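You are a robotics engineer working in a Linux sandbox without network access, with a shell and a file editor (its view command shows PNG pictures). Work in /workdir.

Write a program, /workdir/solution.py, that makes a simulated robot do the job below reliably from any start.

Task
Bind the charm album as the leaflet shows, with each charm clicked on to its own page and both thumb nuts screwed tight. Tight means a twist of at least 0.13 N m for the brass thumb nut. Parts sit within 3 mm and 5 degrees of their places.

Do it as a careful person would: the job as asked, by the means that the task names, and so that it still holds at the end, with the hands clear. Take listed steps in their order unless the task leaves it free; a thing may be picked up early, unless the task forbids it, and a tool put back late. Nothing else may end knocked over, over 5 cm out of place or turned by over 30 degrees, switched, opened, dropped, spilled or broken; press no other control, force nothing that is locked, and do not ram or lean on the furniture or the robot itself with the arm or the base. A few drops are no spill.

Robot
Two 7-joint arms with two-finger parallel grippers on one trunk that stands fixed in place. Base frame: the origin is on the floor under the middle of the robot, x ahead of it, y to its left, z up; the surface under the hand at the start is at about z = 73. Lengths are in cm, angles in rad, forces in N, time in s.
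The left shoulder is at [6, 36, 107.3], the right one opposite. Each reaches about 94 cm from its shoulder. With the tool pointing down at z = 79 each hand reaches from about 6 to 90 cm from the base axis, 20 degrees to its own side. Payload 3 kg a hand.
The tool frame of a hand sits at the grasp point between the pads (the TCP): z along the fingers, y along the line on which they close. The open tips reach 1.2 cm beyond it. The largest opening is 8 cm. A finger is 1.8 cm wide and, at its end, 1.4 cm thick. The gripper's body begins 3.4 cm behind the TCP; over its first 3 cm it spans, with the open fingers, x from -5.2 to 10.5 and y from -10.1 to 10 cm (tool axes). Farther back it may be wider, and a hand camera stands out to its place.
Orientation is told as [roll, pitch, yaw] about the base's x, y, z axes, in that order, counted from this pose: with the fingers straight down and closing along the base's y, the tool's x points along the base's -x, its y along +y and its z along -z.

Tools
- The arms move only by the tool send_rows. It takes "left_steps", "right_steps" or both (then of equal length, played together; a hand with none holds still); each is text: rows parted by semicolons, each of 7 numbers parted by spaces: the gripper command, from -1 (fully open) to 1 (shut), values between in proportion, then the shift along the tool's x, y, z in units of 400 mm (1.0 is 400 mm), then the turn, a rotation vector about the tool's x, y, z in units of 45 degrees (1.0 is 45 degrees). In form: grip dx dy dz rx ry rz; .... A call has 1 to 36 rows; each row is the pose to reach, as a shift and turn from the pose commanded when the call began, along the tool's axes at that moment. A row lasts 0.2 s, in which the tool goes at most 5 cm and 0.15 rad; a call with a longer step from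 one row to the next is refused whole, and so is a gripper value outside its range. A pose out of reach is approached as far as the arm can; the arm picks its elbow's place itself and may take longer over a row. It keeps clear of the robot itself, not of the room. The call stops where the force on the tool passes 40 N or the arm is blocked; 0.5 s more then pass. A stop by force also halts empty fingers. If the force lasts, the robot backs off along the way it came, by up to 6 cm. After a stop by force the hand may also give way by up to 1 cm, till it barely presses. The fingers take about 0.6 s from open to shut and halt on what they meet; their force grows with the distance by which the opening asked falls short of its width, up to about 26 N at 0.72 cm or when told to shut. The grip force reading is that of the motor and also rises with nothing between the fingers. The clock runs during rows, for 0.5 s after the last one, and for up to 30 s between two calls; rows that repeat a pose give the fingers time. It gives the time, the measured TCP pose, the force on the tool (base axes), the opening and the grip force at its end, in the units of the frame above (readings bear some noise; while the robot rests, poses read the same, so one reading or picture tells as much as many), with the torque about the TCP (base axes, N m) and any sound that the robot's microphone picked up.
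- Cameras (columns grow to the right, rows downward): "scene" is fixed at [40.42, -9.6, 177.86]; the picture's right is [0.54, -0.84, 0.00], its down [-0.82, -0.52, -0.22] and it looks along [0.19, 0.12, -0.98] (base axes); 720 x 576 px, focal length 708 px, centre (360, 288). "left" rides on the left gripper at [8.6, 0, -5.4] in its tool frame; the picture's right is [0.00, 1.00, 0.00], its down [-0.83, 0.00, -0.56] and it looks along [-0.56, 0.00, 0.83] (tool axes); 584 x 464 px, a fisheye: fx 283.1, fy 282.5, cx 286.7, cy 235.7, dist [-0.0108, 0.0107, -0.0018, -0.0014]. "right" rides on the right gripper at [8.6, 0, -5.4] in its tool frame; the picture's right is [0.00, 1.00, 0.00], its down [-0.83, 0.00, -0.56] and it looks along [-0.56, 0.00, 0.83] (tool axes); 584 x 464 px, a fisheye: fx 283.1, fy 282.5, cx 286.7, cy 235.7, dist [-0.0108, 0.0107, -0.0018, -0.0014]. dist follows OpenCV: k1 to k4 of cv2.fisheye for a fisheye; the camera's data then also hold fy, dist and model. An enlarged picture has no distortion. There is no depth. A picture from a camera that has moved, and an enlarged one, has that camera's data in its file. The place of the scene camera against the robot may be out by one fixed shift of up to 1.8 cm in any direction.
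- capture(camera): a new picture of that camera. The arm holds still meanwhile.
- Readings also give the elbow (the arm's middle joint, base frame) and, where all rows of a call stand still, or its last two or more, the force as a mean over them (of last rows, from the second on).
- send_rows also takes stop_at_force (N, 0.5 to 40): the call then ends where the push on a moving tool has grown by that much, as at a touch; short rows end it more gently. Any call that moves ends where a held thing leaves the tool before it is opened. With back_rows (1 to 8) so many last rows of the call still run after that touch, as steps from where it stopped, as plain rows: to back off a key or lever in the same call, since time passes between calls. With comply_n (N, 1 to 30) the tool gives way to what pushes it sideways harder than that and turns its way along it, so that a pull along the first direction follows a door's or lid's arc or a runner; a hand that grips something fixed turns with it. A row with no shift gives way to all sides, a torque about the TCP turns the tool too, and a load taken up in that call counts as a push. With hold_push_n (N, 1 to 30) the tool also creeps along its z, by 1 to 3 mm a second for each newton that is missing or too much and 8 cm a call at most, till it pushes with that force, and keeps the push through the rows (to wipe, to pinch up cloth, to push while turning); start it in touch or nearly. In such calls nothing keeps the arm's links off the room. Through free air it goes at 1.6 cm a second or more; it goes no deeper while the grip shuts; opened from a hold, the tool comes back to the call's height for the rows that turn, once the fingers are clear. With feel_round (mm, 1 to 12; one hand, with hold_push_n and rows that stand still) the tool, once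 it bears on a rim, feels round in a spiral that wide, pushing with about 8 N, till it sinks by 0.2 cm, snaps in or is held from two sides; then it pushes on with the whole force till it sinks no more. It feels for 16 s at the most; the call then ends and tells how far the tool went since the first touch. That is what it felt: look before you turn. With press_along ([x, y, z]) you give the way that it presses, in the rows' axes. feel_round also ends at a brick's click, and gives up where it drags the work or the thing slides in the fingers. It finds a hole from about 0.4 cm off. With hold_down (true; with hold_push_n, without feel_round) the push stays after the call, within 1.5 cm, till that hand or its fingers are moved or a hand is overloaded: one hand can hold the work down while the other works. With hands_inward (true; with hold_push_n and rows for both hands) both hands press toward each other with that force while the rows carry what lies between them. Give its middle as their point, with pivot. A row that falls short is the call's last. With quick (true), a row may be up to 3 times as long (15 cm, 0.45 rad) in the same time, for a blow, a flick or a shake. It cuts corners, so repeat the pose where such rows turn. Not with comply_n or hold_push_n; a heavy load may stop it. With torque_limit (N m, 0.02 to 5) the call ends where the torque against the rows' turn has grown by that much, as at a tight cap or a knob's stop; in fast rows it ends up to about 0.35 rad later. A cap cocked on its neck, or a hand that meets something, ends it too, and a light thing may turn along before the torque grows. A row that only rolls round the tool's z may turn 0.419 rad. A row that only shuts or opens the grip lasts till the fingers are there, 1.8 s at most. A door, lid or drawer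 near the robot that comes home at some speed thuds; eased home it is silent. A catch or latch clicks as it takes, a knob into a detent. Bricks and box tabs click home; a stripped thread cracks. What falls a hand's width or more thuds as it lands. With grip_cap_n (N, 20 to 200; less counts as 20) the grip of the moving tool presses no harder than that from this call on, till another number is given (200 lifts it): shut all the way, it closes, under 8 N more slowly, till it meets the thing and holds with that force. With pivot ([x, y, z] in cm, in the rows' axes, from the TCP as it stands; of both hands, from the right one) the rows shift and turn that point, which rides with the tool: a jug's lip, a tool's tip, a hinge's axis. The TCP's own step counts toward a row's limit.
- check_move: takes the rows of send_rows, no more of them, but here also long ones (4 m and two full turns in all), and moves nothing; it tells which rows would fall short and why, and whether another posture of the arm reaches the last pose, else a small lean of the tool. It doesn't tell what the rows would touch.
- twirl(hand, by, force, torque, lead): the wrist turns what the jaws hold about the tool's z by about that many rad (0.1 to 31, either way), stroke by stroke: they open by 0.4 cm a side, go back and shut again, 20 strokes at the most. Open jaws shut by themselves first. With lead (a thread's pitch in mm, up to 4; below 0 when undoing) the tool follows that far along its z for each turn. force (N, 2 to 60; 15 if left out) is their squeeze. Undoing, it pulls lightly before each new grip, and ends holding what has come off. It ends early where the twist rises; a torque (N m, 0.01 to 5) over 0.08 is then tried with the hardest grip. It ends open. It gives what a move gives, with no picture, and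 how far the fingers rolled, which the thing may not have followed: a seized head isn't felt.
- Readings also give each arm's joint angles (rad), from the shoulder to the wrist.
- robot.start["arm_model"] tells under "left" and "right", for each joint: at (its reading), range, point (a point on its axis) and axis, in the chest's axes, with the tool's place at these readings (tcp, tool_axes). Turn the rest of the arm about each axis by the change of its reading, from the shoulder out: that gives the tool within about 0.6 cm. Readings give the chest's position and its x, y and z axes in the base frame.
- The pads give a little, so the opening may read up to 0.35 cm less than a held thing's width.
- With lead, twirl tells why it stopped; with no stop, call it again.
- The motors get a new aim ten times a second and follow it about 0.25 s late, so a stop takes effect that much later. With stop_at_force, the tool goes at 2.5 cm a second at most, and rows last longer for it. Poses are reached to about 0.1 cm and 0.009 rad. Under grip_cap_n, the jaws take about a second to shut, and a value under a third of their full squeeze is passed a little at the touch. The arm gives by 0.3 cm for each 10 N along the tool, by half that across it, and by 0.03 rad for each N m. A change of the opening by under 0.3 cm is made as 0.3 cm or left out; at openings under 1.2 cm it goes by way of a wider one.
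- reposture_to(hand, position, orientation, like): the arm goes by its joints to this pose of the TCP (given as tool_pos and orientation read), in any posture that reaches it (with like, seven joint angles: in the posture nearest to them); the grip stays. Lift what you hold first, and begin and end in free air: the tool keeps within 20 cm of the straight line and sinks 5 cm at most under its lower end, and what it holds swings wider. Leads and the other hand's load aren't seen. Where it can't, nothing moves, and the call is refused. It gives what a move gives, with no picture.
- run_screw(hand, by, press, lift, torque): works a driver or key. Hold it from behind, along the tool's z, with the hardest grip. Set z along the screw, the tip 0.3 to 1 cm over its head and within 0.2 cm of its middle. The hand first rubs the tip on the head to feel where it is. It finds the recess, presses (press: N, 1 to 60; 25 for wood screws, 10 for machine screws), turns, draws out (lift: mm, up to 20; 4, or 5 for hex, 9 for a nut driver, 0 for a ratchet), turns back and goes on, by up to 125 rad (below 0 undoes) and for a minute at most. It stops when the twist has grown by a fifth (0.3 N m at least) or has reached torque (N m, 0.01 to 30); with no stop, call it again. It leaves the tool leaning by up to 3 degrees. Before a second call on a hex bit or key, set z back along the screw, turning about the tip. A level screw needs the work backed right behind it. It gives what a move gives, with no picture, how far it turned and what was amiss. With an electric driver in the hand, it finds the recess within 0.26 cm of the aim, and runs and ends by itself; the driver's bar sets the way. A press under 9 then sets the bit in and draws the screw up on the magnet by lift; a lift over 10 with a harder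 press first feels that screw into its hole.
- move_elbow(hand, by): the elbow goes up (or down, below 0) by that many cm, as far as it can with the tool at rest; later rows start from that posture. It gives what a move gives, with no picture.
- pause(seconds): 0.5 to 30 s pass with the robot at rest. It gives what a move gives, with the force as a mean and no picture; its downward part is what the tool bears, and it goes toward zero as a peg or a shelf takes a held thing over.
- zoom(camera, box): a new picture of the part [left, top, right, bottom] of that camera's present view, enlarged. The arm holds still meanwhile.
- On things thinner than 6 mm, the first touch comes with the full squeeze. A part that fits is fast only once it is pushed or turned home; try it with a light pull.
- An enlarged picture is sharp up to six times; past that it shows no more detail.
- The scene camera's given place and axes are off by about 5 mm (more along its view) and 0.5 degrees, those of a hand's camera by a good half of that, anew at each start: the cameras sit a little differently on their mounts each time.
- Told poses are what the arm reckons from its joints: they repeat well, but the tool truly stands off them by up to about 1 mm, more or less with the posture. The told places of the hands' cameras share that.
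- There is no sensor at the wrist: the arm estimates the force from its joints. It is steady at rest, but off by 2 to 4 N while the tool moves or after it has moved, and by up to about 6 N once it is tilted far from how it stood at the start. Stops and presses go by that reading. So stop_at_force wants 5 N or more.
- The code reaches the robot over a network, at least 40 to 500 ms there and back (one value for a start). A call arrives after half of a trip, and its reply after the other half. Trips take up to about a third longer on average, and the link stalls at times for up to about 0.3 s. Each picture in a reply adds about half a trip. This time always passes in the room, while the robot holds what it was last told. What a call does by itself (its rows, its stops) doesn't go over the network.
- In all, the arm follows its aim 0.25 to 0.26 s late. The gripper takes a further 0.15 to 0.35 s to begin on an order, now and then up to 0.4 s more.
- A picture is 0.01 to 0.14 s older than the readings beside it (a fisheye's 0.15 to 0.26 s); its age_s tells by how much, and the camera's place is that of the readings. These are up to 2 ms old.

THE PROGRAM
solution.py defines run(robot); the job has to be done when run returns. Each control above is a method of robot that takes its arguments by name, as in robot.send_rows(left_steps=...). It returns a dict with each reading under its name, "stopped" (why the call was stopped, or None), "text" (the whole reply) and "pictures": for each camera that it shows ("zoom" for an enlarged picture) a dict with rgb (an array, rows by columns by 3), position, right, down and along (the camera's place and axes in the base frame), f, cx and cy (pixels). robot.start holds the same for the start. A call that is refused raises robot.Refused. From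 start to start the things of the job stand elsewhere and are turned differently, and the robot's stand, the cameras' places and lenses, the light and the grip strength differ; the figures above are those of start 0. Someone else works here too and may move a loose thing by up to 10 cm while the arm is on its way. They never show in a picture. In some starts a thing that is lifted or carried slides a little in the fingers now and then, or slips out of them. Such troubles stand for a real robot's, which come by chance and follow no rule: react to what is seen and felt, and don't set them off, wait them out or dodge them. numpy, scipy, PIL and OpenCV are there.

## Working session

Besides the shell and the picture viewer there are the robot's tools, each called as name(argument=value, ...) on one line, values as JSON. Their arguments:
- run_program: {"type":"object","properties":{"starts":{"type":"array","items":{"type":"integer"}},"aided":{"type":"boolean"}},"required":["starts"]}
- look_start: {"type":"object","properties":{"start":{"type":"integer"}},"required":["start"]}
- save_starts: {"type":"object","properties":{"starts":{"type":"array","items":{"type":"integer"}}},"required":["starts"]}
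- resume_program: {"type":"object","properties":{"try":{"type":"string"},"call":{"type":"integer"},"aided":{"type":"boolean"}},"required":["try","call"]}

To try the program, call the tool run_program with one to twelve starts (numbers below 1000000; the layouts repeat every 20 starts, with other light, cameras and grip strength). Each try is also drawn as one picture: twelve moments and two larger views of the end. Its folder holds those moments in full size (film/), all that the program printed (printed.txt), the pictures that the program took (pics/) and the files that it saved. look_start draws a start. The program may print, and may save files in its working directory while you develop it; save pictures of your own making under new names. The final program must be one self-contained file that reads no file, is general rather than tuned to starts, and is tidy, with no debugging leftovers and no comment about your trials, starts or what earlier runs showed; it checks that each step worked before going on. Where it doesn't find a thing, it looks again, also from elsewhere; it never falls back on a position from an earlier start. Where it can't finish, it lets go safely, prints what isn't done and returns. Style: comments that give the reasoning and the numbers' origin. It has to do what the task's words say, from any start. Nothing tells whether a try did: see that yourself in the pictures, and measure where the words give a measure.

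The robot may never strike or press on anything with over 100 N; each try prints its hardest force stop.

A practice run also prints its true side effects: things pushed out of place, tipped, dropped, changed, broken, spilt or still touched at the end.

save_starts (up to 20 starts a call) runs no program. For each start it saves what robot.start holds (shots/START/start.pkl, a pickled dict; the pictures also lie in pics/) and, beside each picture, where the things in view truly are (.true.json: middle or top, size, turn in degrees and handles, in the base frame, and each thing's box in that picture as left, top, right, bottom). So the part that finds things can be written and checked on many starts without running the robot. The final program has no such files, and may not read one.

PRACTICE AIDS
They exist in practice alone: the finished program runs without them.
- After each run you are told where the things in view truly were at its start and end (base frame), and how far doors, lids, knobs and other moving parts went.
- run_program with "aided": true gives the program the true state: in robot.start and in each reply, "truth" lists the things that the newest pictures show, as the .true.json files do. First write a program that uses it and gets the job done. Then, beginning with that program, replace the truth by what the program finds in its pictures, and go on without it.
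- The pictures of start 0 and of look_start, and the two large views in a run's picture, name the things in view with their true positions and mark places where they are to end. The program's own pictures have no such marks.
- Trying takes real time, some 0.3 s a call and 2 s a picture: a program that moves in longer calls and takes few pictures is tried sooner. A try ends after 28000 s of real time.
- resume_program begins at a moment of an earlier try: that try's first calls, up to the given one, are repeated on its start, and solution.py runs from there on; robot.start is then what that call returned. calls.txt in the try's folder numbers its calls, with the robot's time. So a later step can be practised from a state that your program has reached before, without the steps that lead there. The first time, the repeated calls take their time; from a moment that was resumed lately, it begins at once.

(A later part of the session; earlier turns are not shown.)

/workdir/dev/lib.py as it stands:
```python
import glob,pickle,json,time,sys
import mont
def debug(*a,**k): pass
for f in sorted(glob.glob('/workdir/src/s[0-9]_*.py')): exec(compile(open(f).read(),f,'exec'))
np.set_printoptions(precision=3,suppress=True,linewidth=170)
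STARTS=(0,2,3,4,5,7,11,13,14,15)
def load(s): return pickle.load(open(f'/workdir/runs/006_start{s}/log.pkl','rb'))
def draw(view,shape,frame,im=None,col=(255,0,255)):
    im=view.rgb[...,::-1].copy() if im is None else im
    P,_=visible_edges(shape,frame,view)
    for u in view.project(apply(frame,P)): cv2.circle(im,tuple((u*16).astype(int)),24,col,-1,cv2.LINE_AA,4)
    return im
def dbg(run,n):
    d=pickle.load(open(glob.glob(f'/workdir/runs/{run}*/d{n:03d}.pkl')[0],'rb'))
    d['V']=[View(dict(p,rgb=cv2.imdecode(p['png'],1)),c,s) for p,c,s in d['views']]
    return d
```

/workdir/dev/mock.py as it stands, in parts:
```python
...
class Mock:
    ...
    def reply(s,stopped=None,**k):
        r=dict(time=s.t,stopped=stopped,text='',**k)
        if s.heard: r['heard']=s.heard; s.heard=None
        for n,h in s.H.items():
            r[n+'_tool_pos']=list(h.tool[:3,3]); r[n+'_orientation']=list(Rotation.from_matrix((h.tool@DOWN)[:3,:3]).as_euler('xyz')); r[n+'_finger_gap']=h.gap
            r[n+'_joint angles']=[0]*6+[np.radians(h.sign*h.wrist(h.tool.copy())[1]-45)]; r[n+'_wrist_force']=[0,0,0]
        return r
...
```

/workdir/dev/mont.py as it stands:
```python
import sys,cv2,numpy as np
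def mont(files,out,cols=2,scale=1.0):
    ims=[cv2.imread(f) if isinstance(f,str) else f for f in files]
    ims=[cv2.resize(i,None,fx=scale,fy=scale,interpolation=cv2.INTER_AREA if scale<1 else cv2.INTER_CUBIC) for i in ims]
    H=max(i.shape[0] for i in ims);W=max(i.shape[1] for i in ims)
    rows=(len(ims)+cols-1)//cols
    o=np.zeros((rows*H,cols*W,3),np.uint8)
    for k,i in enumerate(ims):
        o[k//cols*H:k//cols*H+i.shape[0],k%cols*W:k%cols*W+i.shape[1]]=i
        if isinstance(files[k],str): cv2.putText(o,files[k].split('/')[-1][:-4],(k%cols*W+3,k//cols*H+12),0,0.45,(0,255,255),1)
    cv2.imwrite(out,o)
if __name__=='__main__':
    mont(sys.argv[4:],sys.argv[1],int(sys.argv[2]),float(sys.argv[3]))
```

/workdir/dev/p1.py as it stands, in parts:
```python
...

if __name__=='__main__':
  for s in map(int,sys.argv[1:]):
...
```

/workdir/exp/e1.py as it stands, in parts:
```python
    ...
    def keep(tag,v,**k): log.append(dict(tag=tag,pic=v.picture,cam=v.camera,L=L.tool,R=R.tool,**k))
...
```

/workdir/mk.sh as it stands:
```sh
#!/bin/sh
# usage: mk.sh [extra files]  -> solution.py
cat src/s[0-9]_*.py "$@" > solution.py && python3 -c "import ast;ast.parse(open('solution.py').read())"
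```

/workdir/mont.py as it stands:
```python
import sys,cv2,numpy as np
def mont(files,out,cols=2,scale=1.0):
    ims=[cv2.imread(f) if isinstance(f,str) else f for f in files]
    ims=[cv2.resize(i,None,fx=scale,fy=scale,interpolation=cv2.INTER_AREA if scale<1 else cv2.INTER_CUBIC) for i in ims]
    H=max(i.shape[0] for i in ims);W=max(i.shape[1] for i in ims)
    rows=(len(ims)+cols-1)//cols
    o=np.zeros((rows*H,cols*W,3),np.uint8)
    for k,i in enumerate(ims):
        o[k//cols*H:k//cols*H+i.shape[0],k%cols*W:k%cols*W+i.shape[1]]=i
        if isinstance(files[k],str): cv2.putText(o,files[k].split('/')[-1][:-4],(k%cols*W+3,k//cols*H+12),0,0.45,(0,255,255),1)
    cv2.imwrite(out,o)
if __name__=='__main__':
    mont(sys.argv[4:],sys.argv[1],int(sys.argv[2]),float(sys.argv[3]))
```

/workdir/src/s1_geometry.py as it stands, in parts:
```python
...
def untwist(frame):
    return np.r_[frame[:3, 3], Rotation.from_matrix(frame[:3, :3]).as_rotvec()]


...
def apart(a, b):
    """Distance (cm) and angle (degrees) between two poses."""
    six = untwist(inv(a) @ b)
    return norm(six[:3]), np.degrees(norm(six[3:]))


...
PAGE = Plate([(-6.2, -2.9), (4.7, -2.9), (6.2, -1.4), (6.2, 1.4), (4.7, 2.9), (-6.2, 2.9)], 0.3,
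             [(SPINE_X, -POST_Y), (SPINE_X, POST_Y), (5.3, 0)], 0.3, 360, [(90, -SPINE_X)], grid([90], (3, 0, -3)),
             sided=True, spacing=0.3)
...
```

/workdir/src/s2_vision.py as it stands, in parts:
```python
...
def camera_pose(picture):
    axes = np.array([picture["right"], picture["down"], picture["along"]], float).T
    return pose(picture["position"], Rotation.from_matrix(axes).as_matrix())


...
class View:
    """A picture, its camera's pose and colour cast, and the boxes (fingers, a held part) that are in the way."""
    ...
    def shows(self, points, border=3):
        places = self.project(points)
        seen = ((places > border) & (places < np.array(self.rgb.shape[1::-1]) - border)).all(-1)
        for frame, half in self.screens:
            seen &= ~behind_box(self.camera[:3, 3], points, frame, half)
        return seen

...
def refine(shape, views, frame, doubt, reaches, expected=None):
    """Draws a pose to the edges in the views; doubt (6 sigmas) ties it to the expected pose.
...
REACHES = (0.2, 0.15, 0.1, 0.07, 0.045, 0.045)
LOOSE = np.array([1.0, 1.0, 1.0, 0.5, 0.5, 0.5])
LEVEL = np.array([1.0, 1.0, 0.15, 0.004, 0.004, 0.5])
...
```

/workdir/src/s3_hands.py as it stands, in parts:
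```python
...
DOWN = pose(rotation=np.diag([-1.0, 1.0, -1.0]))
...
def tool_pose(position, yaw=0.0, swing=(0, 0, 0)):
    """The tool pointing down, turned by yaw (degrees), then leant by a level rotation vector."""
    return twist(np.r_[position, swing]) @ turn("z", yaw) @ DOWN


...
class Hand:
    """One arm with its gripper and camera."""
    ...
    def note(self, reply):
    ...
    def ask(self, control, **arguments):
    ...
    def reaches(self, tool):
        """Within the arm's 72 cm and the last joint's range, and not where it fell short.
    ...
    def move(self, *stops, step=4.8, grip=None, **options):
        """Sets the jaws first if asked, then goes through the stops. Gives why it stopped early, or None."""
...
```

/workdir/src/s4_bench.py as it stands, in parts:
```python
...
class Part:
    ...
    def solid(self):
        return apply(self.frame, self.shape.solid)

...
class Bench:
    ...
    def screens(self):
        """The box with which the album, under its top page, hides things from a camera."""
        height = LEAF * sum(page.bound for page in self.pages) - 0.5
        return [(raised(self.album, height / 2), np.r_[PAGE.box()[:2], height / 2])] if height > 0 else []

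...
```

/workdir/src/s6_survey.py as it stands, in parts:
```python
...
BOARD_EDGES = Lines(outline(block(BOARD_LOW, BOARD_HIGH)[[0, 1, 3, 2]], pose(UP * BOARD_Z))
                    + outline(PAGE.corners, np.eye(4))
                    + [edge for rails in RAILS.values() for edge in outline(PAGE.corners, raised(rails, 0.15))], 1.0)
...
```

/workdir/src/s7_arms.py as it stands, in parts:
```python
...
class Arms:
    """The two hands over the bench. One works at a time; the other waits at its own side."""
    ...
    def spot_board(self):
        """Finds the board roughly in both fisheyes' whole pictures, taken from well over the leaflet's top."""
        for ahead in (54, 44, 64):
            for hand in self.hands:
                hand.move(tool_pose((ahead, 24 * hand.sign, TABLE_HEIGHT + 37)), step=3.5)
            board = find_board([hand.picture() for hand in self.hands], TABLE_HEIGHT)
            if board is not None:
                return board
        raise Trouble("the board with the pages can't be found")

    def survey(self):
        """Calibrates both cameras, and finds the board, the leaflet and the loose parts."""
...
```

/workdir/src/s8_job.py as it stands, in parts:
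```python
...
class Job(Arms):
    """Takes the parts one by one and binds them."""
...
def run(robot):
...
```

```bash
cd /workdir && head -c 1500 runs/018_start213/calls.txt; ls runs/018_start213 | grep -v "^d0"; head -60 runs/018_start213/printed.txt | cut -c1-200; ls runs/018_start213/pics | head -5; cat runs/018_start213/pics/$(ls runs/018_start213/pics | grep json | sed -n 10p)
```

```text
1 1.8 s send_rows
2 3.6 s send_rows
3 3.9 s capture
4 4.5 s capture
5 8.1 s send_rows
6 11.4 s send_rows
7 11.8 s zoom
8 14.9 s send_rows
9 15.3 s zoom
10 18.5 s send_rows
11 18.9 s zoom
12 21.1 s send_rows
13 21.6 s zoom
14 23.9 s send_rows
15 24.2 s zoom
16 24.7 s zoom
17 25.2 s zoom
18 30.7 s send_rows
19 33.8 s send_rows
20 34.2 s zoom
21 37.2 s send_rows
22 37.6 s zoom
23 40.9 s send_rows
24 41.2 s zoom
25 43.5 s send_rows
26 43.8 s zoom
27 46.1 s send_rows
28 46.4 s zoom
29 46.9 s zoom
30 47.4 s zoom
31 67.0 s send_rows
32 67.4 s zoom
33 70.2 s send_rows
34 70.5 s zoom
35 73.6 s send_rows
36 74.0 s zoom
37 76.9 s send_rows
38 77.2 s zoom
39 82.3 s send_rows
40 86.0 s send_rows
41 86.4 s zoom
42 92.9 s send_rows
43 93.2 s zoom
44 95.4 s send_rows
45 95.8 s zoom
46 99.7 s send_rows
47 100.0 s zoom
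48 102.0 s send_rows
49 102.5 s zoom
50 106.9 s send_rows
51 107.2 s zoom
52 109.4 s send_rows
53 109.7 s zoom
54 114.5 s send_rows
55 114.8 s zoom
56 116.5 s send_rows
57 118.2 s send_rows
58 120.8 s send_rows
59 121.2 s zoom
60 126.7 s send_rows
61 128.5 s send_rows
62 130.6 s send_rows
63 132.3 s send_rows
64 134.0 s send_rows
65 137.7 s send_rows
66 138.0 s zoom
67 140.0 s send_rows
68 140.4 s zoom
69 146.2 s send_rows
70 151.1 s send_rows
71 151.4 s zoom
72 153.2 s send_rows
73 154.8 s send_rows
74 157.4 s send_rows
75 157.8 s zoom
76 162.6 s send_rows
77 163.0 s zoom
78 168.7 s send_rows
79 170.4 s send_rows
80 172.6 s send_rows
81 173.0 s zoom
82 175.2 s send_rows
83 177.calls.txt
film
film.png
pics
printed.txt
solution.py
  23      calibrated left 1.0 1.0 [59.61  1.96 75.25] [ 0.07 -0.19 -0.33 -0.01  0.   -0.  ]
  46      calibrated right 1.0 0.99 [ 50.04 -37.9   75.18] [-0.34 -0.28  0.07  0.    0.01 -0.  ]
  46      board [ 61.29 -17.81  74.77] -90.09 True
  46      found thumb nut 1.22 [-13.36 -10.18  -0.05] 0.0 1.0 True
  46      found thumb nut 1.11 [-12.12 -19.77  -1.15] 0.0 1.0 True
  46      found gold ring 1.01 [-10.3   -1.86   0.38] 10.17 0.98 False
  46      found purple flower 1.26 [29.49  6.7  -0.2 ] 0.0 1.0 True
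  46      found white hexagon 1.01 [-32.43 -18.8   -1.09] 85.38 0.08 False
  46      found red cog 1.01 [ 4.03 -9.93 -0.2 ] 0.0 1.0 True
  46      found spine strip 1.24 [-38.75  -8.19  -0.2 ] 0.0 1.0 True
  46      found teal sun 1.14 [-30.9   13.29   1.  ] 53.54 0.59 False
  46      found spine strip 1.05 [ -4.82 -14.75   0.39] 3.48 1.0 False
  46      found spine strip 1.02 [  0.65 -18.16  -0.12] 20.43 0.94 False
  46      found spine strip 0.98 [-3.61  9.68 -0.2 ] 0.0 1.0 True
  86      found spine strip 0.79 [-32.42  13.13   1.13] 30.09 0.87 False
  95 d001 inspected gold ring 0.74 0.98 0.0
 102 d002 inspected white hexagon 0.89 0.8 89.22
 109 d003 inspected teal sun 0.54 0.99 73.1
 114 d004 sight white hexagon 0.82 [-0.02 -0.    0.04]
 114      grasp white hexagon left 16.97 2.7 0.7 [ 2.66 78.64] 19.15 [-0.2  0.   0.6] [0. 0. 0.]
 120 d005 held white hexagon 0.93 [-0.24 -0.    0.46] [-0.12  0.07  0.01  0.11  0.25  1.93] 2.44
 120      lay down white hexagon [-18.   -9.5  -0.2] 31.05
Trying again: retake.
 140 d006 inspected white hexagon 1.0 0.97 0.0
 151 d007 sight white hexagon 0.9 [-0.1   0.13 -0.02]
 151      grasp white hexagon right 2.4 2.34 0.7 [ 60.99 -22.  ] 0.01 [-0.   -0.    0.95] [0. 0. 0.]
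 157 d008 held white hexagon 0.83 [-0.1  -0.02  1.01] [ 0.07  0.08 -0.06  0.15  0.21  0.53] 2.11
 162 d009 held white hexagon 0.9 [-0.16 -0.02  1.06] [ 0.03  0.05 -0.04  0.2  -0.28 -0.5 ] 2.11
 172 d010 meet [-0.02  0.02 -0.    0.09 -0.08  0.31] 2.7
 175      met 2.44 [3.6 0.5 3.4] True
 177 d011 held white hexagon 1.0 [0.   0.   1.11] [ 0.04  0.02  0.12 -0.03  0.54 -0.  ] 2.44
 177      flipped white hexagon 1.0
 177      lay down white hexagon [-2.  -8.  -0.2] 0.51
 208 d012 seek white hexagon
 208      found white hexagon 0.92 [-2.33 -8.15 -0.2 ] 0.0 -1.0 True
 216 d013 inspected white hexagon 0.93 0.97 0.0
 216      face white hexagon -1.0
 216      nut at [51.13 -4.44 74.72]
 226 d014 sight thumb nut 0.93 [-0.18 -0.01  0.  ]
 226      grasp thumb nut left 2.2 1.76 0.7 [-92.51  -5.52] 0.0 [-0.   0.   0.9] [0. 0. 0.]
 233 d015 held thumb nut 1.0 [0.07 0.01 0.89] [ 0.01  0.07  0.01 -0.68 -0.14 -0.  ] 1.71
 235      short left [ 8.97 -7.16  3.05 -0.15 -0.5   1.69] [ 2.85 -1.68 -1.59  1.7  -1.69  1.57 -0.19] 68.18 [-90.09  -1.08] ht_gripper_force: 0.1
right_joint angles: [-2.538, 0.752, 2.22, 2.534, -0.623, 1.203, 0.091]
right_elbow: [-5.01, -51.61, 133.8]
left joints allow a turn about the tool's z of: [3.316, -2.269]
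chest position: [0.01, -0.01, 107.3]
chest axes: [[1.0, 0.0, 0.0], [0.0, 1.0, 0.0001], [0.0, -0.0001, 1.0]]
Trying again: the left arm didn't get to its goal: it fell short.
 241      short left [  7.14  -6.89  -0.15  -0.03  -0.46 -13.19] [ 2.86 -1.61 -1.58  1.7  -1.61  1.57 -0.19] 66.29 [-105.09  -15.05] 4.12
right_gripper_force: 0.2
right_joint angles: [-2.538, 0.752, 2.22, 2.534, -0.623, 1.203, 0.091]
right_elbow: [-5.1, -51.59, 133.79]
left joints allow a turn about the tool's z of: [3.316, -2.269]
chest position: [0.01, -0.0, 107.3]
chest axes: [[1.0, 0.0, 0.0], [0.0, 1.0, 0.0], [0.0, 0.0, 1.0]]
Trying again: the left arm didn't get to its goal: it fell short.
Giving up: the left arm didn't get to its goal: it fell short.
 246      lay down thumb nut [-10.    -8.    -0.05] 0.69
Not done: blue page, yellow page, green page, pink page, black page, thumb nut, thumb nut, gold ring, purple flower, white hexagon, teal sun, red cog, spine strip, spine strip, spine strip, spine stri
000_left.json
000_left.png
000_right.json
000_right.png
000_scene.json
{"position": [45.12, -2.99, 94.57], "right": [0.0004, 1.0, -0.0], "down": [0.8277, -0.0003, 0.5613], "along": [0.5613, -0.0002, -0.8277], "f": 816.8, "cx": 107.8, "cy": 264.4, "age_s": 0.229}
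```

```bash
cd /workdir && ls runs/018_start213/pics | grep png | head -30 | tr '\n' ' '; python3 - <<'E'
import cv2,glob,numpy as np
F=sorted(glob.glob('runs/018_start213/pics/*zoom*.png'))
ims=[cv2.resize(cv2.imread(F[i]),(520,520)) for i in(0,1,7,8)]
d=cv2.imread(glob.glob('runs/018_start213/d003*.jpg')[0]); ims+=[cv2.resize(d[:,:584],(520,520)),cv2.resize(d[:,584:],(520,520))]
cv2.imwrite('v/a.png',np.vstack([np.hstack(ims[:3]),np.hstack(ims[3:])]))
E
```

```text
000_left.png 000_right.png 000_scene.png 003_left.png 004_right.png 008_zoom.png 011_zoom.png 013_zoom.png 016_zoom.png 018_zoom.png 019_zoom.png 020_zoom.png 024_zoom.png 027_zoom.png 029_zoom.png 032_zoom.png 034_zoom.png 035_zoom.png 036_zoom.png 039_zoom.png 041_zoom.png 044_zoom.png 046_zoom.png 050_zoom.png 053_zoom.png 055_zoom.png 058_zoom.png 060_zoom.png 063_zoom.png 065_zoom.png 
```

View /workdir/v/a.png

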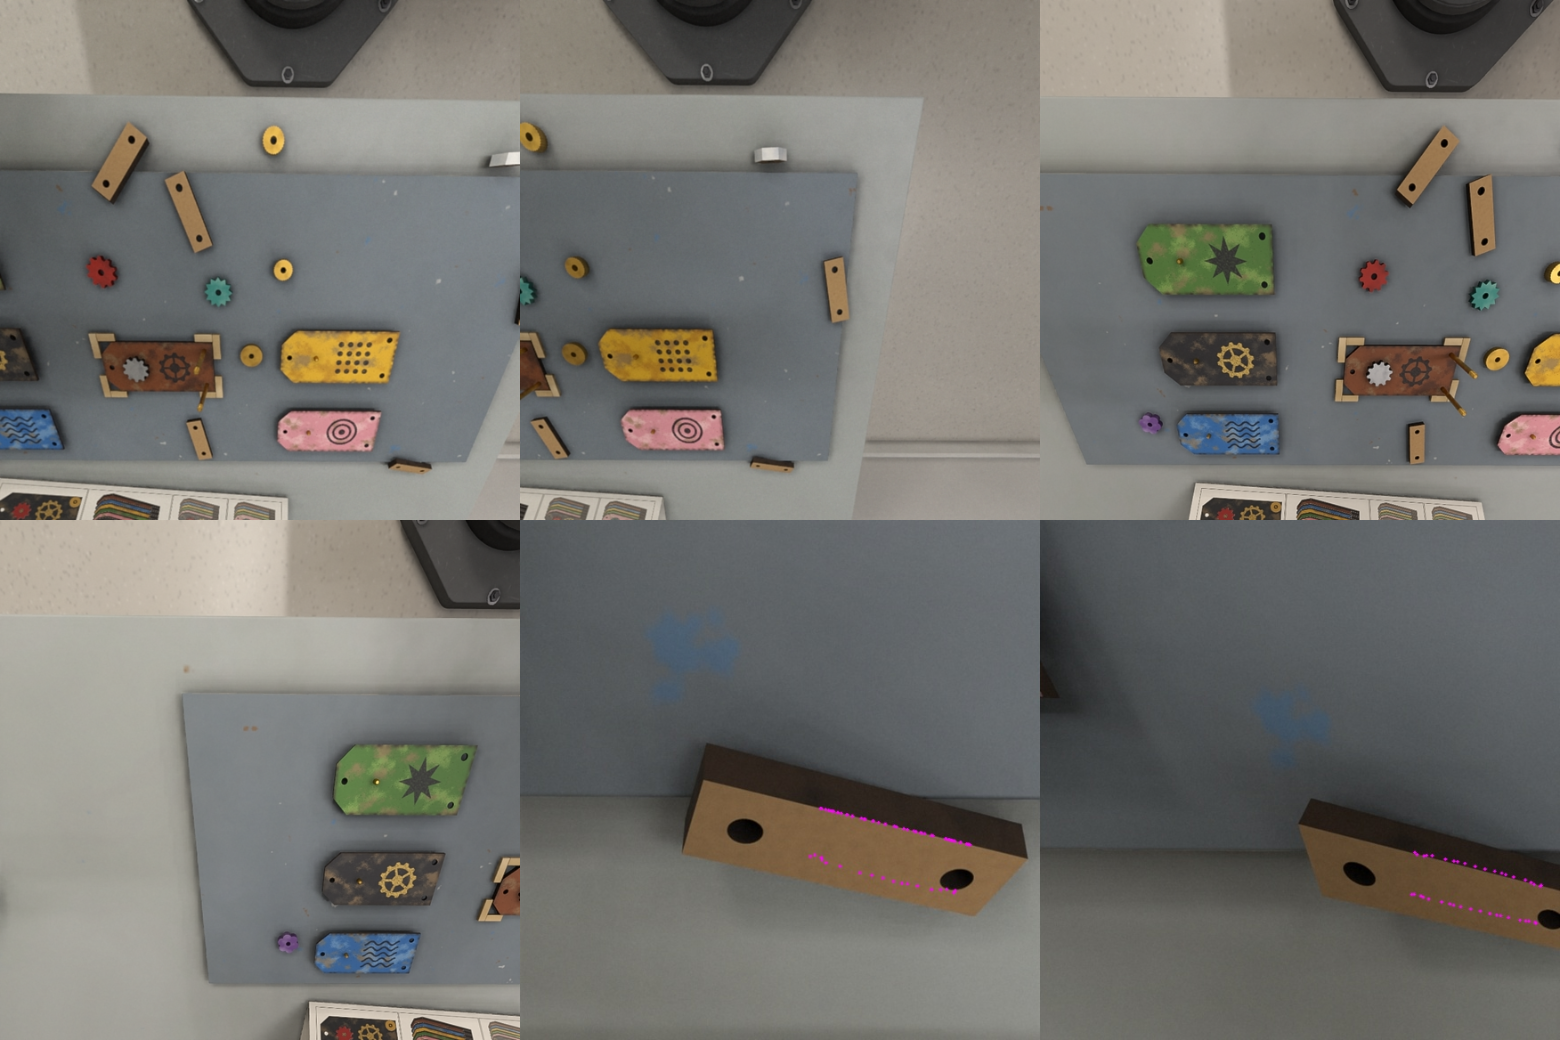

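```bash
cd /workdir/dev && cat > rp.py <<'E'
"""Replays the first survey from a run's saved pictures."""
from p1 import *
import lib
def pics(run):
    out=[]
    for f in sorted(glob.glob(f'/workdir/runs/{run}/pics/*.json')):
        if 'true' in f or 'scene' in f: continue
        d=json.load(open(f)); d['file']=f[:-5]+'.png'; out.append(d)
    return out
def rgb(d): return dict(d,rgb=cv2.imread(d['file'])[...,::-1].copy())
class Replay:
    class Refused(Exception): pass
    def __init__(s,run):
        n=int(run.split('start')[1]); s.start=pickle.load(open(f'/workdir/shots/{n%20}/start.pkl','rb')); s.P=pics(run)
        s.mount={}
        for side in('left','right'):
            h=Hand(s,side); s.mount[side]=h.mount; s.start['pictures'][side]=dict(s.start['pictures'][side],**{k:v for k,v in rgb(s.P.pop(0)).items() if k not in('position','right','down','along')})
def replay(run):
    r=Replay(run); J=Job(r)
    def picture(h,box=None):
        p=rgb(r.P.pop(0)); h.tool=camera_pose(p)@inv(r.mount[h.side]); return View(p,h.tool@h.mount,h.screens(h.tool),h.cast)
    Hand.picture=picture; Hand.move=lambda *a,**k:None
    def travel(self,h,goal): h.tool=goal
    Arms.travel=travel
    return J,r
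lib.debug=lambda *a,**k:print(*[round(float(x),2) if isinstance(x,(float,np.floating)) else x for x in a])
if __name__=='__main__':
    J,r=replay(sys.argv[1]); keep=[]; fp=lib.find_parts
    def f(b,V,h=None): keep.append(V); fp(b,V,h); raise StopIteration
    lib.find_parts=f
    try: J.survey()
    except StopIteration: pass
    b=J.bench
    for v in keep[0]:
        fr,sh=refine(BOARD_EDGES,[v],b.board,LOOSE*(1,1,1,.1,.1,.1),(.4,.3)+REACHES); print('board in one view',round(sh,2),untwist(inv(b.board)@fr)*(1,1,1,57,57,57),v.picture['age_s'])
        for p in b.pages:
            if v.shows(p.solid()).all():
                fr,sh=refine(PAGE,[v],p.frame,LEVEL*(1,1,.01,1,1,1),(.5,.4,.3)+REACHES); print('     ',p.name,round(sh,2),fr[:3,3])
E
python3 rp.py 018_start213; python3 rp.py 016_start113 | grep -v found;  python3 rp.py 018_start207 | grep -v found
```

```text
calibrated left 1.0 0.99 [59.603  2.02  75.179] [ 0.112 -0.112 -0.232 -0.002  0.005  0.   ]
calibrated right 1.0 1.0 [ 50.101 -38.022  75.2  ] [-0.386 -0.244  0.14   0.003  0.007 -0.001]
board [ 61.235 -17.87   74.74 ] -90.1 True
found gold ring 1.24 [-10.467  -1.631  -0.2  ] 0.0 1.0 True
found thumb nut 1.22 [-13.556 -10.241  -0.05 ] 0.0 1.0 True
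found thumb nut 1.22 [-12.353 -19.804  -1.15 ] 0.0 1.0 True
found purple flower 1.18 [29.582  6.806 -0.2  ] 0.0 1.0 True
found white hexagon 1.12 [-32.389 -18.757  -1.1  ] 89.83 0.0 False
found teal sun 1.21 [-7.156 -8.113 -0.2  ] 0.0 1.0 True
found red cog 1.25 [ 4.114 -9.807 -0.2  ] 0.0 1.0 True
found spine strip 1.24 [-38.963  -8.217  -0.2  ] 0.0 1.0 True
found spine strip 1.19 [-3.792  9.539 -0.2  ] 0.0 1.0 True
found spine strip 1.17 [ -4.956 -14.601  -0.2  ] 0.0 1.0 True
found spine strip 1.16 [  0.645 -18.027  -0.244] 19.22 0.94 False
found spine strip 0.92 [-32.368  14.696  -0.738] 52.97 0.6 False
board in one view 0.8 [ 0.049 -0.038 -0.225  1.168  0.065 -0.082] 0.234
      yellow page 0.82 [59.668  2.058 75.19 ]
      pink page 0.67 [69.16   2.029 75.19 ]
board in one view 0.79 [ 0.113 -0.118 -0.22   1.184 -0.076 -0.201] 0.237
      yellow page 0.82 [59.642  2.052 75.19 ]
      pink page 0.66 [69.125  2.002 75.19 ]
board in one view 0.81 [-0.024 -0.148  0.263  0.443  0.497  0.256] 0.187
      blue page 0.73 [ 69.189 -37.867  75.19 ]
      green page 0.83 [ 50.154 -37.855  75.19 ]
      black page 0.87 [ 59.685 -37.859  75.19 ]
board in one view 0.78 [ 0.021  0.024  0.329  0.098  0.547 -0.003] 0.204
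      blue page 0.79 [ 69.316 -37.846  75.19 ]
      green page 0.9 [ 50.239 -37.886  75.19 ]
      black page 0.91 [ 59.823 -37.827  75.19 ]
calibrated left 0.99 1.0 [59.461  2.057 75.119] [-0.234  0.243 -0.178 -0.005 -0.001  0.   ]
calibrated right 1.0 1.0 [ 49.874 -37.976  75.144] [-0.251  0.177 -0.439  0.002 -0.005 -0.001]
board [ 60.864 -17.959  74.681] -90.1 True
board in one view 0.83 [-0.028  0.091  0.042  0.506 -0.187 -0.043] 0.168
      yellow page 0.88 [59.496  2.069 75.131]
      pink page 0.66 [68.976  2.065 75.131]
board in one view 0.8 [-0.024  0.018  0.029  0.721  0.102  0.143] 0.158
      yellow page 0.84 [59.422  2.038 75.131]
      pink page 0.69 [68.918  2.017 75.131]
board in one view 0.89 [ 0.006 -0.03  -0.02   0.283 -0.349 -0.043] 0.238
      blue page 0.73 [ 68.821 -37.984  75.131]
      green page 0.91 [ 49.813 -38.001  75.131]
      black page 0.97 [ 59.365 -38.003  75.131]
board in one view 0.96 [-0.008  0.002 -0.051  0.236 -0.258 -0.011] 0.238
      blue page 0.79 [ 68.825 -37.963  75.131]
      green page 0.94 [ 49.829 -37.956  75.131]
      black page 0.99 [ 59.371 -37.93   75.131]
calibrated left 1.0 1.0 [59.452 17.051 75.151] [-0.111 -0.136  0.223 -0.004 -0.002 -0.   ]
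calibrated right 1.0 1.0 [ 50.04  -23.021  75.148] [ 0.071 -0.044  0.041  0.004  0.003 -0.001]
board [60.999 -2.977 74.699] -89.88 True
board in one view 0.78 [ 0.001 -0.011  0.053  0.557 -0.262 -0.107] 0.196
      yellow page 0.82 [59.472 17.016 75.149]
      pink page 0.65 [68.947 17.039 75.149]
board in one view 0.77 [-0.049 -0.066  0.241  0.602 -0.124 -0.042] 0.205
      yellow page 0.77 [59.549 16.991 75.149]
      pink page 0.66 [69.009 16.999 75.149]
board in one view 0.82 [ 0.051  0.005  0.181  0.3    0.181 -0.056] 0.21
      blue page 0.74 [ 69.063 -23.037  75.149]
      green page 0.85 [ 50.033 -23.034  75.149]
      black page 0.92 [ 59.604 -23.036  75.149]
board in one view 0.88 [ 0.028  0.06   0.191  0.599  0.394 -0.085] 0.216
      blue page 0.79 [ 69.074 -23.023  75.149]
      green page 0.89 [ 50.06  -23.004  75.149]
      black page 0.97 [ 59.605 -22.982  75.149]
```

```bash
cd /workdir/dev && cat > t6.py <<'E'
from lib import *
for run in sys.argv[1:]:
    out=[]
    for f in sorted(glob.glob(f'/workdir/runs/{run}/d*.pkl')):
        d=pickle.load(open(f,'rb'))
        for p,c,s in d['views']:
            out.append(untwist(inv(camera_pose(p))@c)*(1,1,1,57.3,57.3,57.3))
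            if len(sys.argv)==2: print(f[-8:-4],d['args'][0],c[:3,3].round(),out[-1].round(2))
    out=np.array(out); 
    if len(sys.argv)>2:
        a=norm(out[:,:3]-out[0,:3],axis=1)<.18
        for m in(a,~a):
            if m.sum(): print(run,m.sum(),np.median(out[m],0).round(2),np.abs(out[m]-np.median(out[m],0)).max(0).round(2),out[m].std(0).round(2))
E
python3 t6.py 018_start213; python3 t6.py 016_start100 016_start102 016_start104 016_start113 018_start207
```

```text
d001 inspected [ 55. -10.  86.] [ 0.05 -0.2  -0.3  -0.34  0.31 -0.23]
d001 inspected [57. -3. 86.] [ 0.06 -0.14 -0.31 -0.33  0.27 -0.23]
d002 inspected [39. 15. 85.] [ 0.07 -0.17 -0.32 -0.28  0.28 -0.26]
d002 inspected [43. 11. 85.] [ 0.06 -0.18 -0.32 -0.34  0.31 -0.24]
d003 inspected [71. 13. 87.] [ 0.05 -0.17 -0.3  -0.34  0.3  -0.27]
d003 inspected [73. 19. 87.] [ 0.06 -0.17 -0.29 -0.38  0.32 -0.25]
d004 sight [32. 14. 81.] [ 0.06 -0.12 -0.32 -0.29  0.26 -0.29]
d005 held [32. 14. 79.] [ 0.06 -0.13 -0.31 -0.37  0.31 -0.28]
d006 inspected [48.  0. 86.] [ 0.03 -0.15 -0.3  -0.35  0.32 -0.32]
d006 inspected [52. -4. 86.] [ 0.05 -0.13 -0.3  -0.32  0.34 -0.27]
d007 sight [49. -8. 84.] [-0.29 -0.19  0.16  0.3   0.54 -0.28]
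d008 held [48. -8. 83.] [-0.3  -0.18  0.15  0.3   0.54 -0.31]
d009 held [45. -5. 82.] [-0.26 -0.28  0.31  0.29  0.62 -0.35]
d010 meet [45.  8. 95.] [ 0.09 -0.18 -0.3  -0.27  0.32 -0.26]
d011 held [45.  8. 95.] [ 0.06 -0.18 -0.28 -0.27  0.23 -0.33]
d012 seek [ 43.  -8. 113.] [ 0.02 -0.13 -0.3  -0.34  0.31 -0.34]
d012 seek [ 43. -22. 112.] [-0.32 -0.26  0.11  0.27  0.51 -0.21]
d013 inspected [ 49. -15.  86.] [-0.32 -0.25  0.11  0.29  0.57 -0.29]
d013 inspected [ 53. -20.  86.] [-0.36 -0.26  0.1   0.23  0.56 -0.16]
d014 sight [52.  4. 85.] [ 0.02 -0.12 -0.25 -0.33  0.34 -0.24]
d015 held [51.  4. 84.] [ 0.03 -0.1  -0.28 -0.31  0.31 -0.26]
016_start100 68 [ 0.1  -0.17 -0.66 -0.28  0.14  0.  ] [0.08 0.08 0.06 0.12 0.09 0.1 ] [0.03 0.02 0.02 0.06 0.04 0.04]
016_start100 84 [-0.1   0.46 -0.34  0.2  -0.   -0.07] [0.1  0.11 0.08 0.15 0.12 0.19] [0.05 0.03 0.03 0.05 0.05 0.04]
016_start102 127 [-0.19  0.1   0.81 -0.15 -0.03 -0.03] [0.11 0.09 0.08 0.23 0.34 0.43] [0.05 0.03 0.03 0.08 0.06 0.05]
016_start102 13 [-0.26 -0.06  0.02 -0.08 -0.12  0.54] [0.07 0.03 0.04 0.09 0.19 0.13] [0.04 0.01 0.02 0.04 0.1  0.08]
016_start104 95 [ 0.08  0.37  0.53 -0.01  0.02 -0.12] [0.16 0.09 0.09 0.13 0.17 0.27] [0.03 0.03 0.03 0.05 0.05 0.05]
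016_start104 53 [-0.18  0.11 -0.34  0.11  0.09 -0.25] [0.09 0.05 0.05 0.13 0.15 0.15] [0.02 0.02 0.02 0.04 0.05 0.05]
016_start113 94 [-0.3   0.2  -0.4  -0.14 -0.21 -0.34] [0.06 0.12 0.18 0.25 0.4  0.09] [0.02 0.05 0.06 0.08 0.12 0.04]
016_start113 45 [-0.27  0.28 -0.18 -0.27  0.07 -0.34] [0.04 0.04 0.04 0.13 0.09 0.08] [0.02 0.02 0.02 0.05 0.04 0.04]
018_start207 9 [-0.09 -0.14  0.25 -0.32 -0.08  0.07] [0.04 0.06 0.03 0.07 0.09 0.1 ] [0.02 0.03 0.02 0.03 0.05 0.05]
018_start207 18 [ 0.05 -0.06 -0.02  0.25  0.38 -0.13] [0.1  0.14 0.04 0.06 0.09 0.06] [0.05 0.05 0.02 0.04 0.05 0.02]
```

```bash
cd /workdir && cat > exp/e19.py <<'E'

def run(robot):
    H=[Hand(robot,'left'),Hand(robot,'right')]; rng=np.random.default_rng(int(robot.start['left_tool_pos'][0]*100))
    def go(h,t,tag):
        st=h.move(t,t,step=3.5); q=np.array(h.reply[h.side+'_joint angles']); print('%4d'%h.reply['time'],h.side,tag,t[:3,3].round(),q,round(apart(h.tool,t)[0],2),st or '',flush=True); return q
    def fix(h,t):
        like=[0.5*0,0.3,0,2,0,1.1,0]; t0=h.reply['time']
        try: h.note(h.ask('reposture_to',hand=h.side,position=list(t[:3,3]),orientation=list(Rotation.from_matrix((t@DOWN)[:3,:3]).as_euler('xyz')),like=like)); print('   reposture',round(h.reply['time']-t0,1),np.array(h.reply[h.side+'_joint angles']),apart(h.tool,t),h.reply['text'][:0])
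        except Trouble as e: print(e)
    for h in H: go(h,tool_pose((54,24*h.sign,110)),'spot')
    for h in H:
        for y in(11,33): go(h,tool_pose((55,(y*h.sign-18),107)),'over')
        go(h,h.home,'home')
    for h,home in zip(H*2,[(42,52,105),(52,62,92),(52,62,92),(58,58,90)]):
        home=tool_pose((home[0],home[1]*h.sign,home[2])); go(h,home,'home'); fix(h,home)
        for k in range(7):
            for j in range(2):
                while True:
                    t=tool_pose((rng.uniform(42,66),h.sign*rng.uniform(-18,45),84),rng.uniform(-180,180))
                    if h.reaches(t): break
                q=go(h,t,'low ')
            q=go(h,home,'home')
            if abs(q[0])>1.7: fix(h,home)
E
./mk.sh exp/dbg.py exp/e19.py
```

```text
(no output)
```

run_program(starts=[213])

```text
start 213: the program ran to its end; ended at 426 s after 117 calls; force stops 0; side effects: none; picture: runs/019_start213/film.png
truly, at the start (base frame, cm): spine strip middle [75.2, 14.3, 74.2], turned -20.0 degrees; blue tag page middle [69.0, -38.0, 75.5], turned -90.0 degrees; spine strip middle [46.5, -13.0, 74.5], turned 111.0 degrees; yellow tag page middle [59.5, 2.0, 75.5], turned -90.0 degrees; spine strip middle [52.9, 21.0, 74.5], turned 103.0 degrees; green tag page middle [50.0, -38.0, 75.5], turned -90.0 degrees; spine strip middle [70.7, -14.2, 74.5], turned 101.0 degrees; pink tag page middle [69.0, 2.0, 75.5], turned -90.0 degrees; spine strip middle [43.1, -18.6, 74.4], turned 55.0 degrees; black album cover middle [59.5, -38.0, 75.5], turned -90.0 degrees; gold ring charm middle [59.5, -7.5, 74.5], turned -60.0 degrees; purple flower charm middle [67.8, -47.6, 74.5], turned -108.0 degrees; white hexagon charm middle [42.4, 14.4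, 74.1], turned -88.0 degrees; teal sun charm middle [53.0, -10.8, 74.5], turned 88.0 degrees; red cog charm middle [51.3, -22.1, 74.5], turned 54.0 degrees; brass thumb nut middle [41.3, -5.6, 73.5], turned -90.0 degrees
truly, at the end (base frame, cm): spine strip middle [75.2, 14.3, 74.2], turned -20.0 degrees; blue tag page middle [69.0, -38.0, 75.5], turned -90.0 degrees; spine strip middle [46.5, -13.0, 74.5], turned 111.0 degrees; yellow tag page middle [59.5, 2.0, 75.5], turned -90.0 degrees; spine strip middle [52.9, 21.0, 74.5], turned 103.0 degrees; green tag page middle [50.0, -38.0, 75.5], turned -90.0 degrees; spine strip middle [70.7, -14.2, 74.5], turned 101.0 degrees; pink tag page middle [69.0, 2.0, 75.5], turned -90.0 degrees; spine strip middle [43.1, -18.6, 74.4], turned 55.0 degrees; black album cover middle [59.5, -38.0, 75.5], turned -90.0 degrees; gold ring charm middle [59.5, -7.5, 74.5], turned -60.0 degrees; purple flower charm middle [67.8, -47.6, 74.5], turned -108.0 degrees; white hexagon charm middle [42.4, 14.4, 74.1], turned -88.0 degrees; teal sun charm middle [53.0, -10.8, 74.5], turned 88.0 degrees; red cog charm middle [51.3, -22.1, 74.5], turned 54.0 degrees; brass thumb nut middle [41.3, -5.6, 73.5], turned -90.0 degrees
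0.17  0.57  1.45] 0.06 
 294 left home [52. 62. 92.] [-0.6   0.16  0.08  2.29 -0.02  0.68 -0.5 ] 0.18 
 297 left low  [56. 32. 84.] [-0.38  0.32  0.43  2.37 -0.27  0.5  -0.99] 0.26 
 302 left low  [42.  9. 84.] [-0.42  0.36  0.96  2.52 -0.66  0.5  -2.52] 0.11 
 309 left home [52. 62. 92.] [-1.09  0.2   0.57  2.29 -0.17  0.7  -0.39] 0.02 
 316 left low  [59. -2. 84.] [-0.16  0.9   0.9   1.76 -0.87  0.93 -2.06] 0.05 
 319 left low  [57. 14. 84.] [-0.45  0.59  0.84  2.17 -0.7   0.69 -1.31] 0.07 
 324 left home [52. 62. 92.] [-1.06  0.18  0.55  2.3  -0.15  0.69 -0.41] 0.15 
 325 right home [ 58. -58.  90.] [-0.09  0.31 -0.31  2.16  0.14  0.69 -0.5 ] 0.05 
   reposture 1.7 [-0.39  0.29 -0.01  2.16 -0.    0.69 -0.4 ] (np.float64(0.10440306508910455), np.float64(0.3533341573259122)) 
 330 right low  [ 57. -30.  84.] [-0.14  0.32  0.23  2.34 -0.15  0.49 -0.65] 0.18 
 334 right low  [60.  7. 84.] [ 0.35  0.77  0.37  1.61 -0.35  0.83 -0.62] 0.07 
 339 right home [ 58. -58.  90.] [-0.35  0.29 -0.05  2.17  0.02  0.69 -0.41] 0.18 
 344 right low  [61.  4. 84.] [ 0.31  0.74  0.36  1.66 -0.34  0.81 -0.56] 0.08 
 348 right low  [61.  3. 84.] [ 0.02  0.82  0.7   1.69 -0.65  0.87 -2.35] 0.04 
 355 right home [ 58. -58.  90.] [-0.47  0.29  0.07  2.16 -0.03  0.68 -0.38] 0.11 
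 360 right low  [59.  3. 84.] [ 0.5   0.64  0.14  1.79 -0.13  0.73  1.83] 0.15 
 366 right low  [53. 10. 84.] [ 0.17  0.79  0.69  1.75 -0.65  0.85 -0.67] 0.11 
 372 right home [ 58. -58.  90.] [-0.72  0.32  0.32  2.15 -0.15  0.69 -0.3 ] 0.47 
 375 right low  [ 47. -28.  84.] [-0.45  0.13  0.61  2.68 -0.21  0.37 -0.05] 0.11 
 378 right low  [50.  3. 84.] [ 0.03  0.61  0.7   2.03 -0.61  0.7  -0.34] 0.06 
 383 right home [ 58. -58.  90.] [-0.78  0.32  0.38  2.16 -0.18  0.7  -0.27] 0.08 
 389 right low  [47. -2. 84.] [-0.26  0.56  0.91  2.25 -0.76  0.66 -1.79] 0.12 
 391 right low  [50. -3. 84.] [-0.23  0.61  0.86  2.16 -0.74  0.7  -1.77] 0.04 
 397 right home [ 58. -58.  90.] [-0.75  0.31  0.35  2.16 -0.17  0.7  -0.28] 0.04 
 405 right low  [ 56. -24.  84.] [-0.77  0.56  0.96  2.3  -0.79  0.65 -2.81] 0.09 
 410 right low  [45. -5. 84.] [ 0.04  0.33  0.59  2.41 -0.38  0.49 -0.15] 0.09 
 414 right home [ 58. -58.  90.] [-0.6   0.3   0.2   2.17 -0.1   0.68 -0.33] 0.11 
 419 right low  [52.  5. 84.] [ 0.2   0.61  0.56  1.95 -0.49  0.71 -0.26] 0.2 
 423 right low  [ 55. -43.  84.] [-0.27  0.29  0.12  2.4  -0.08  0.47  0.64] 0.19 
 426 right home [ 58. -58.  90.] [-0.56  0.29  0.16  2.17 -0.06  0.68 -0.36] 0.03
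```

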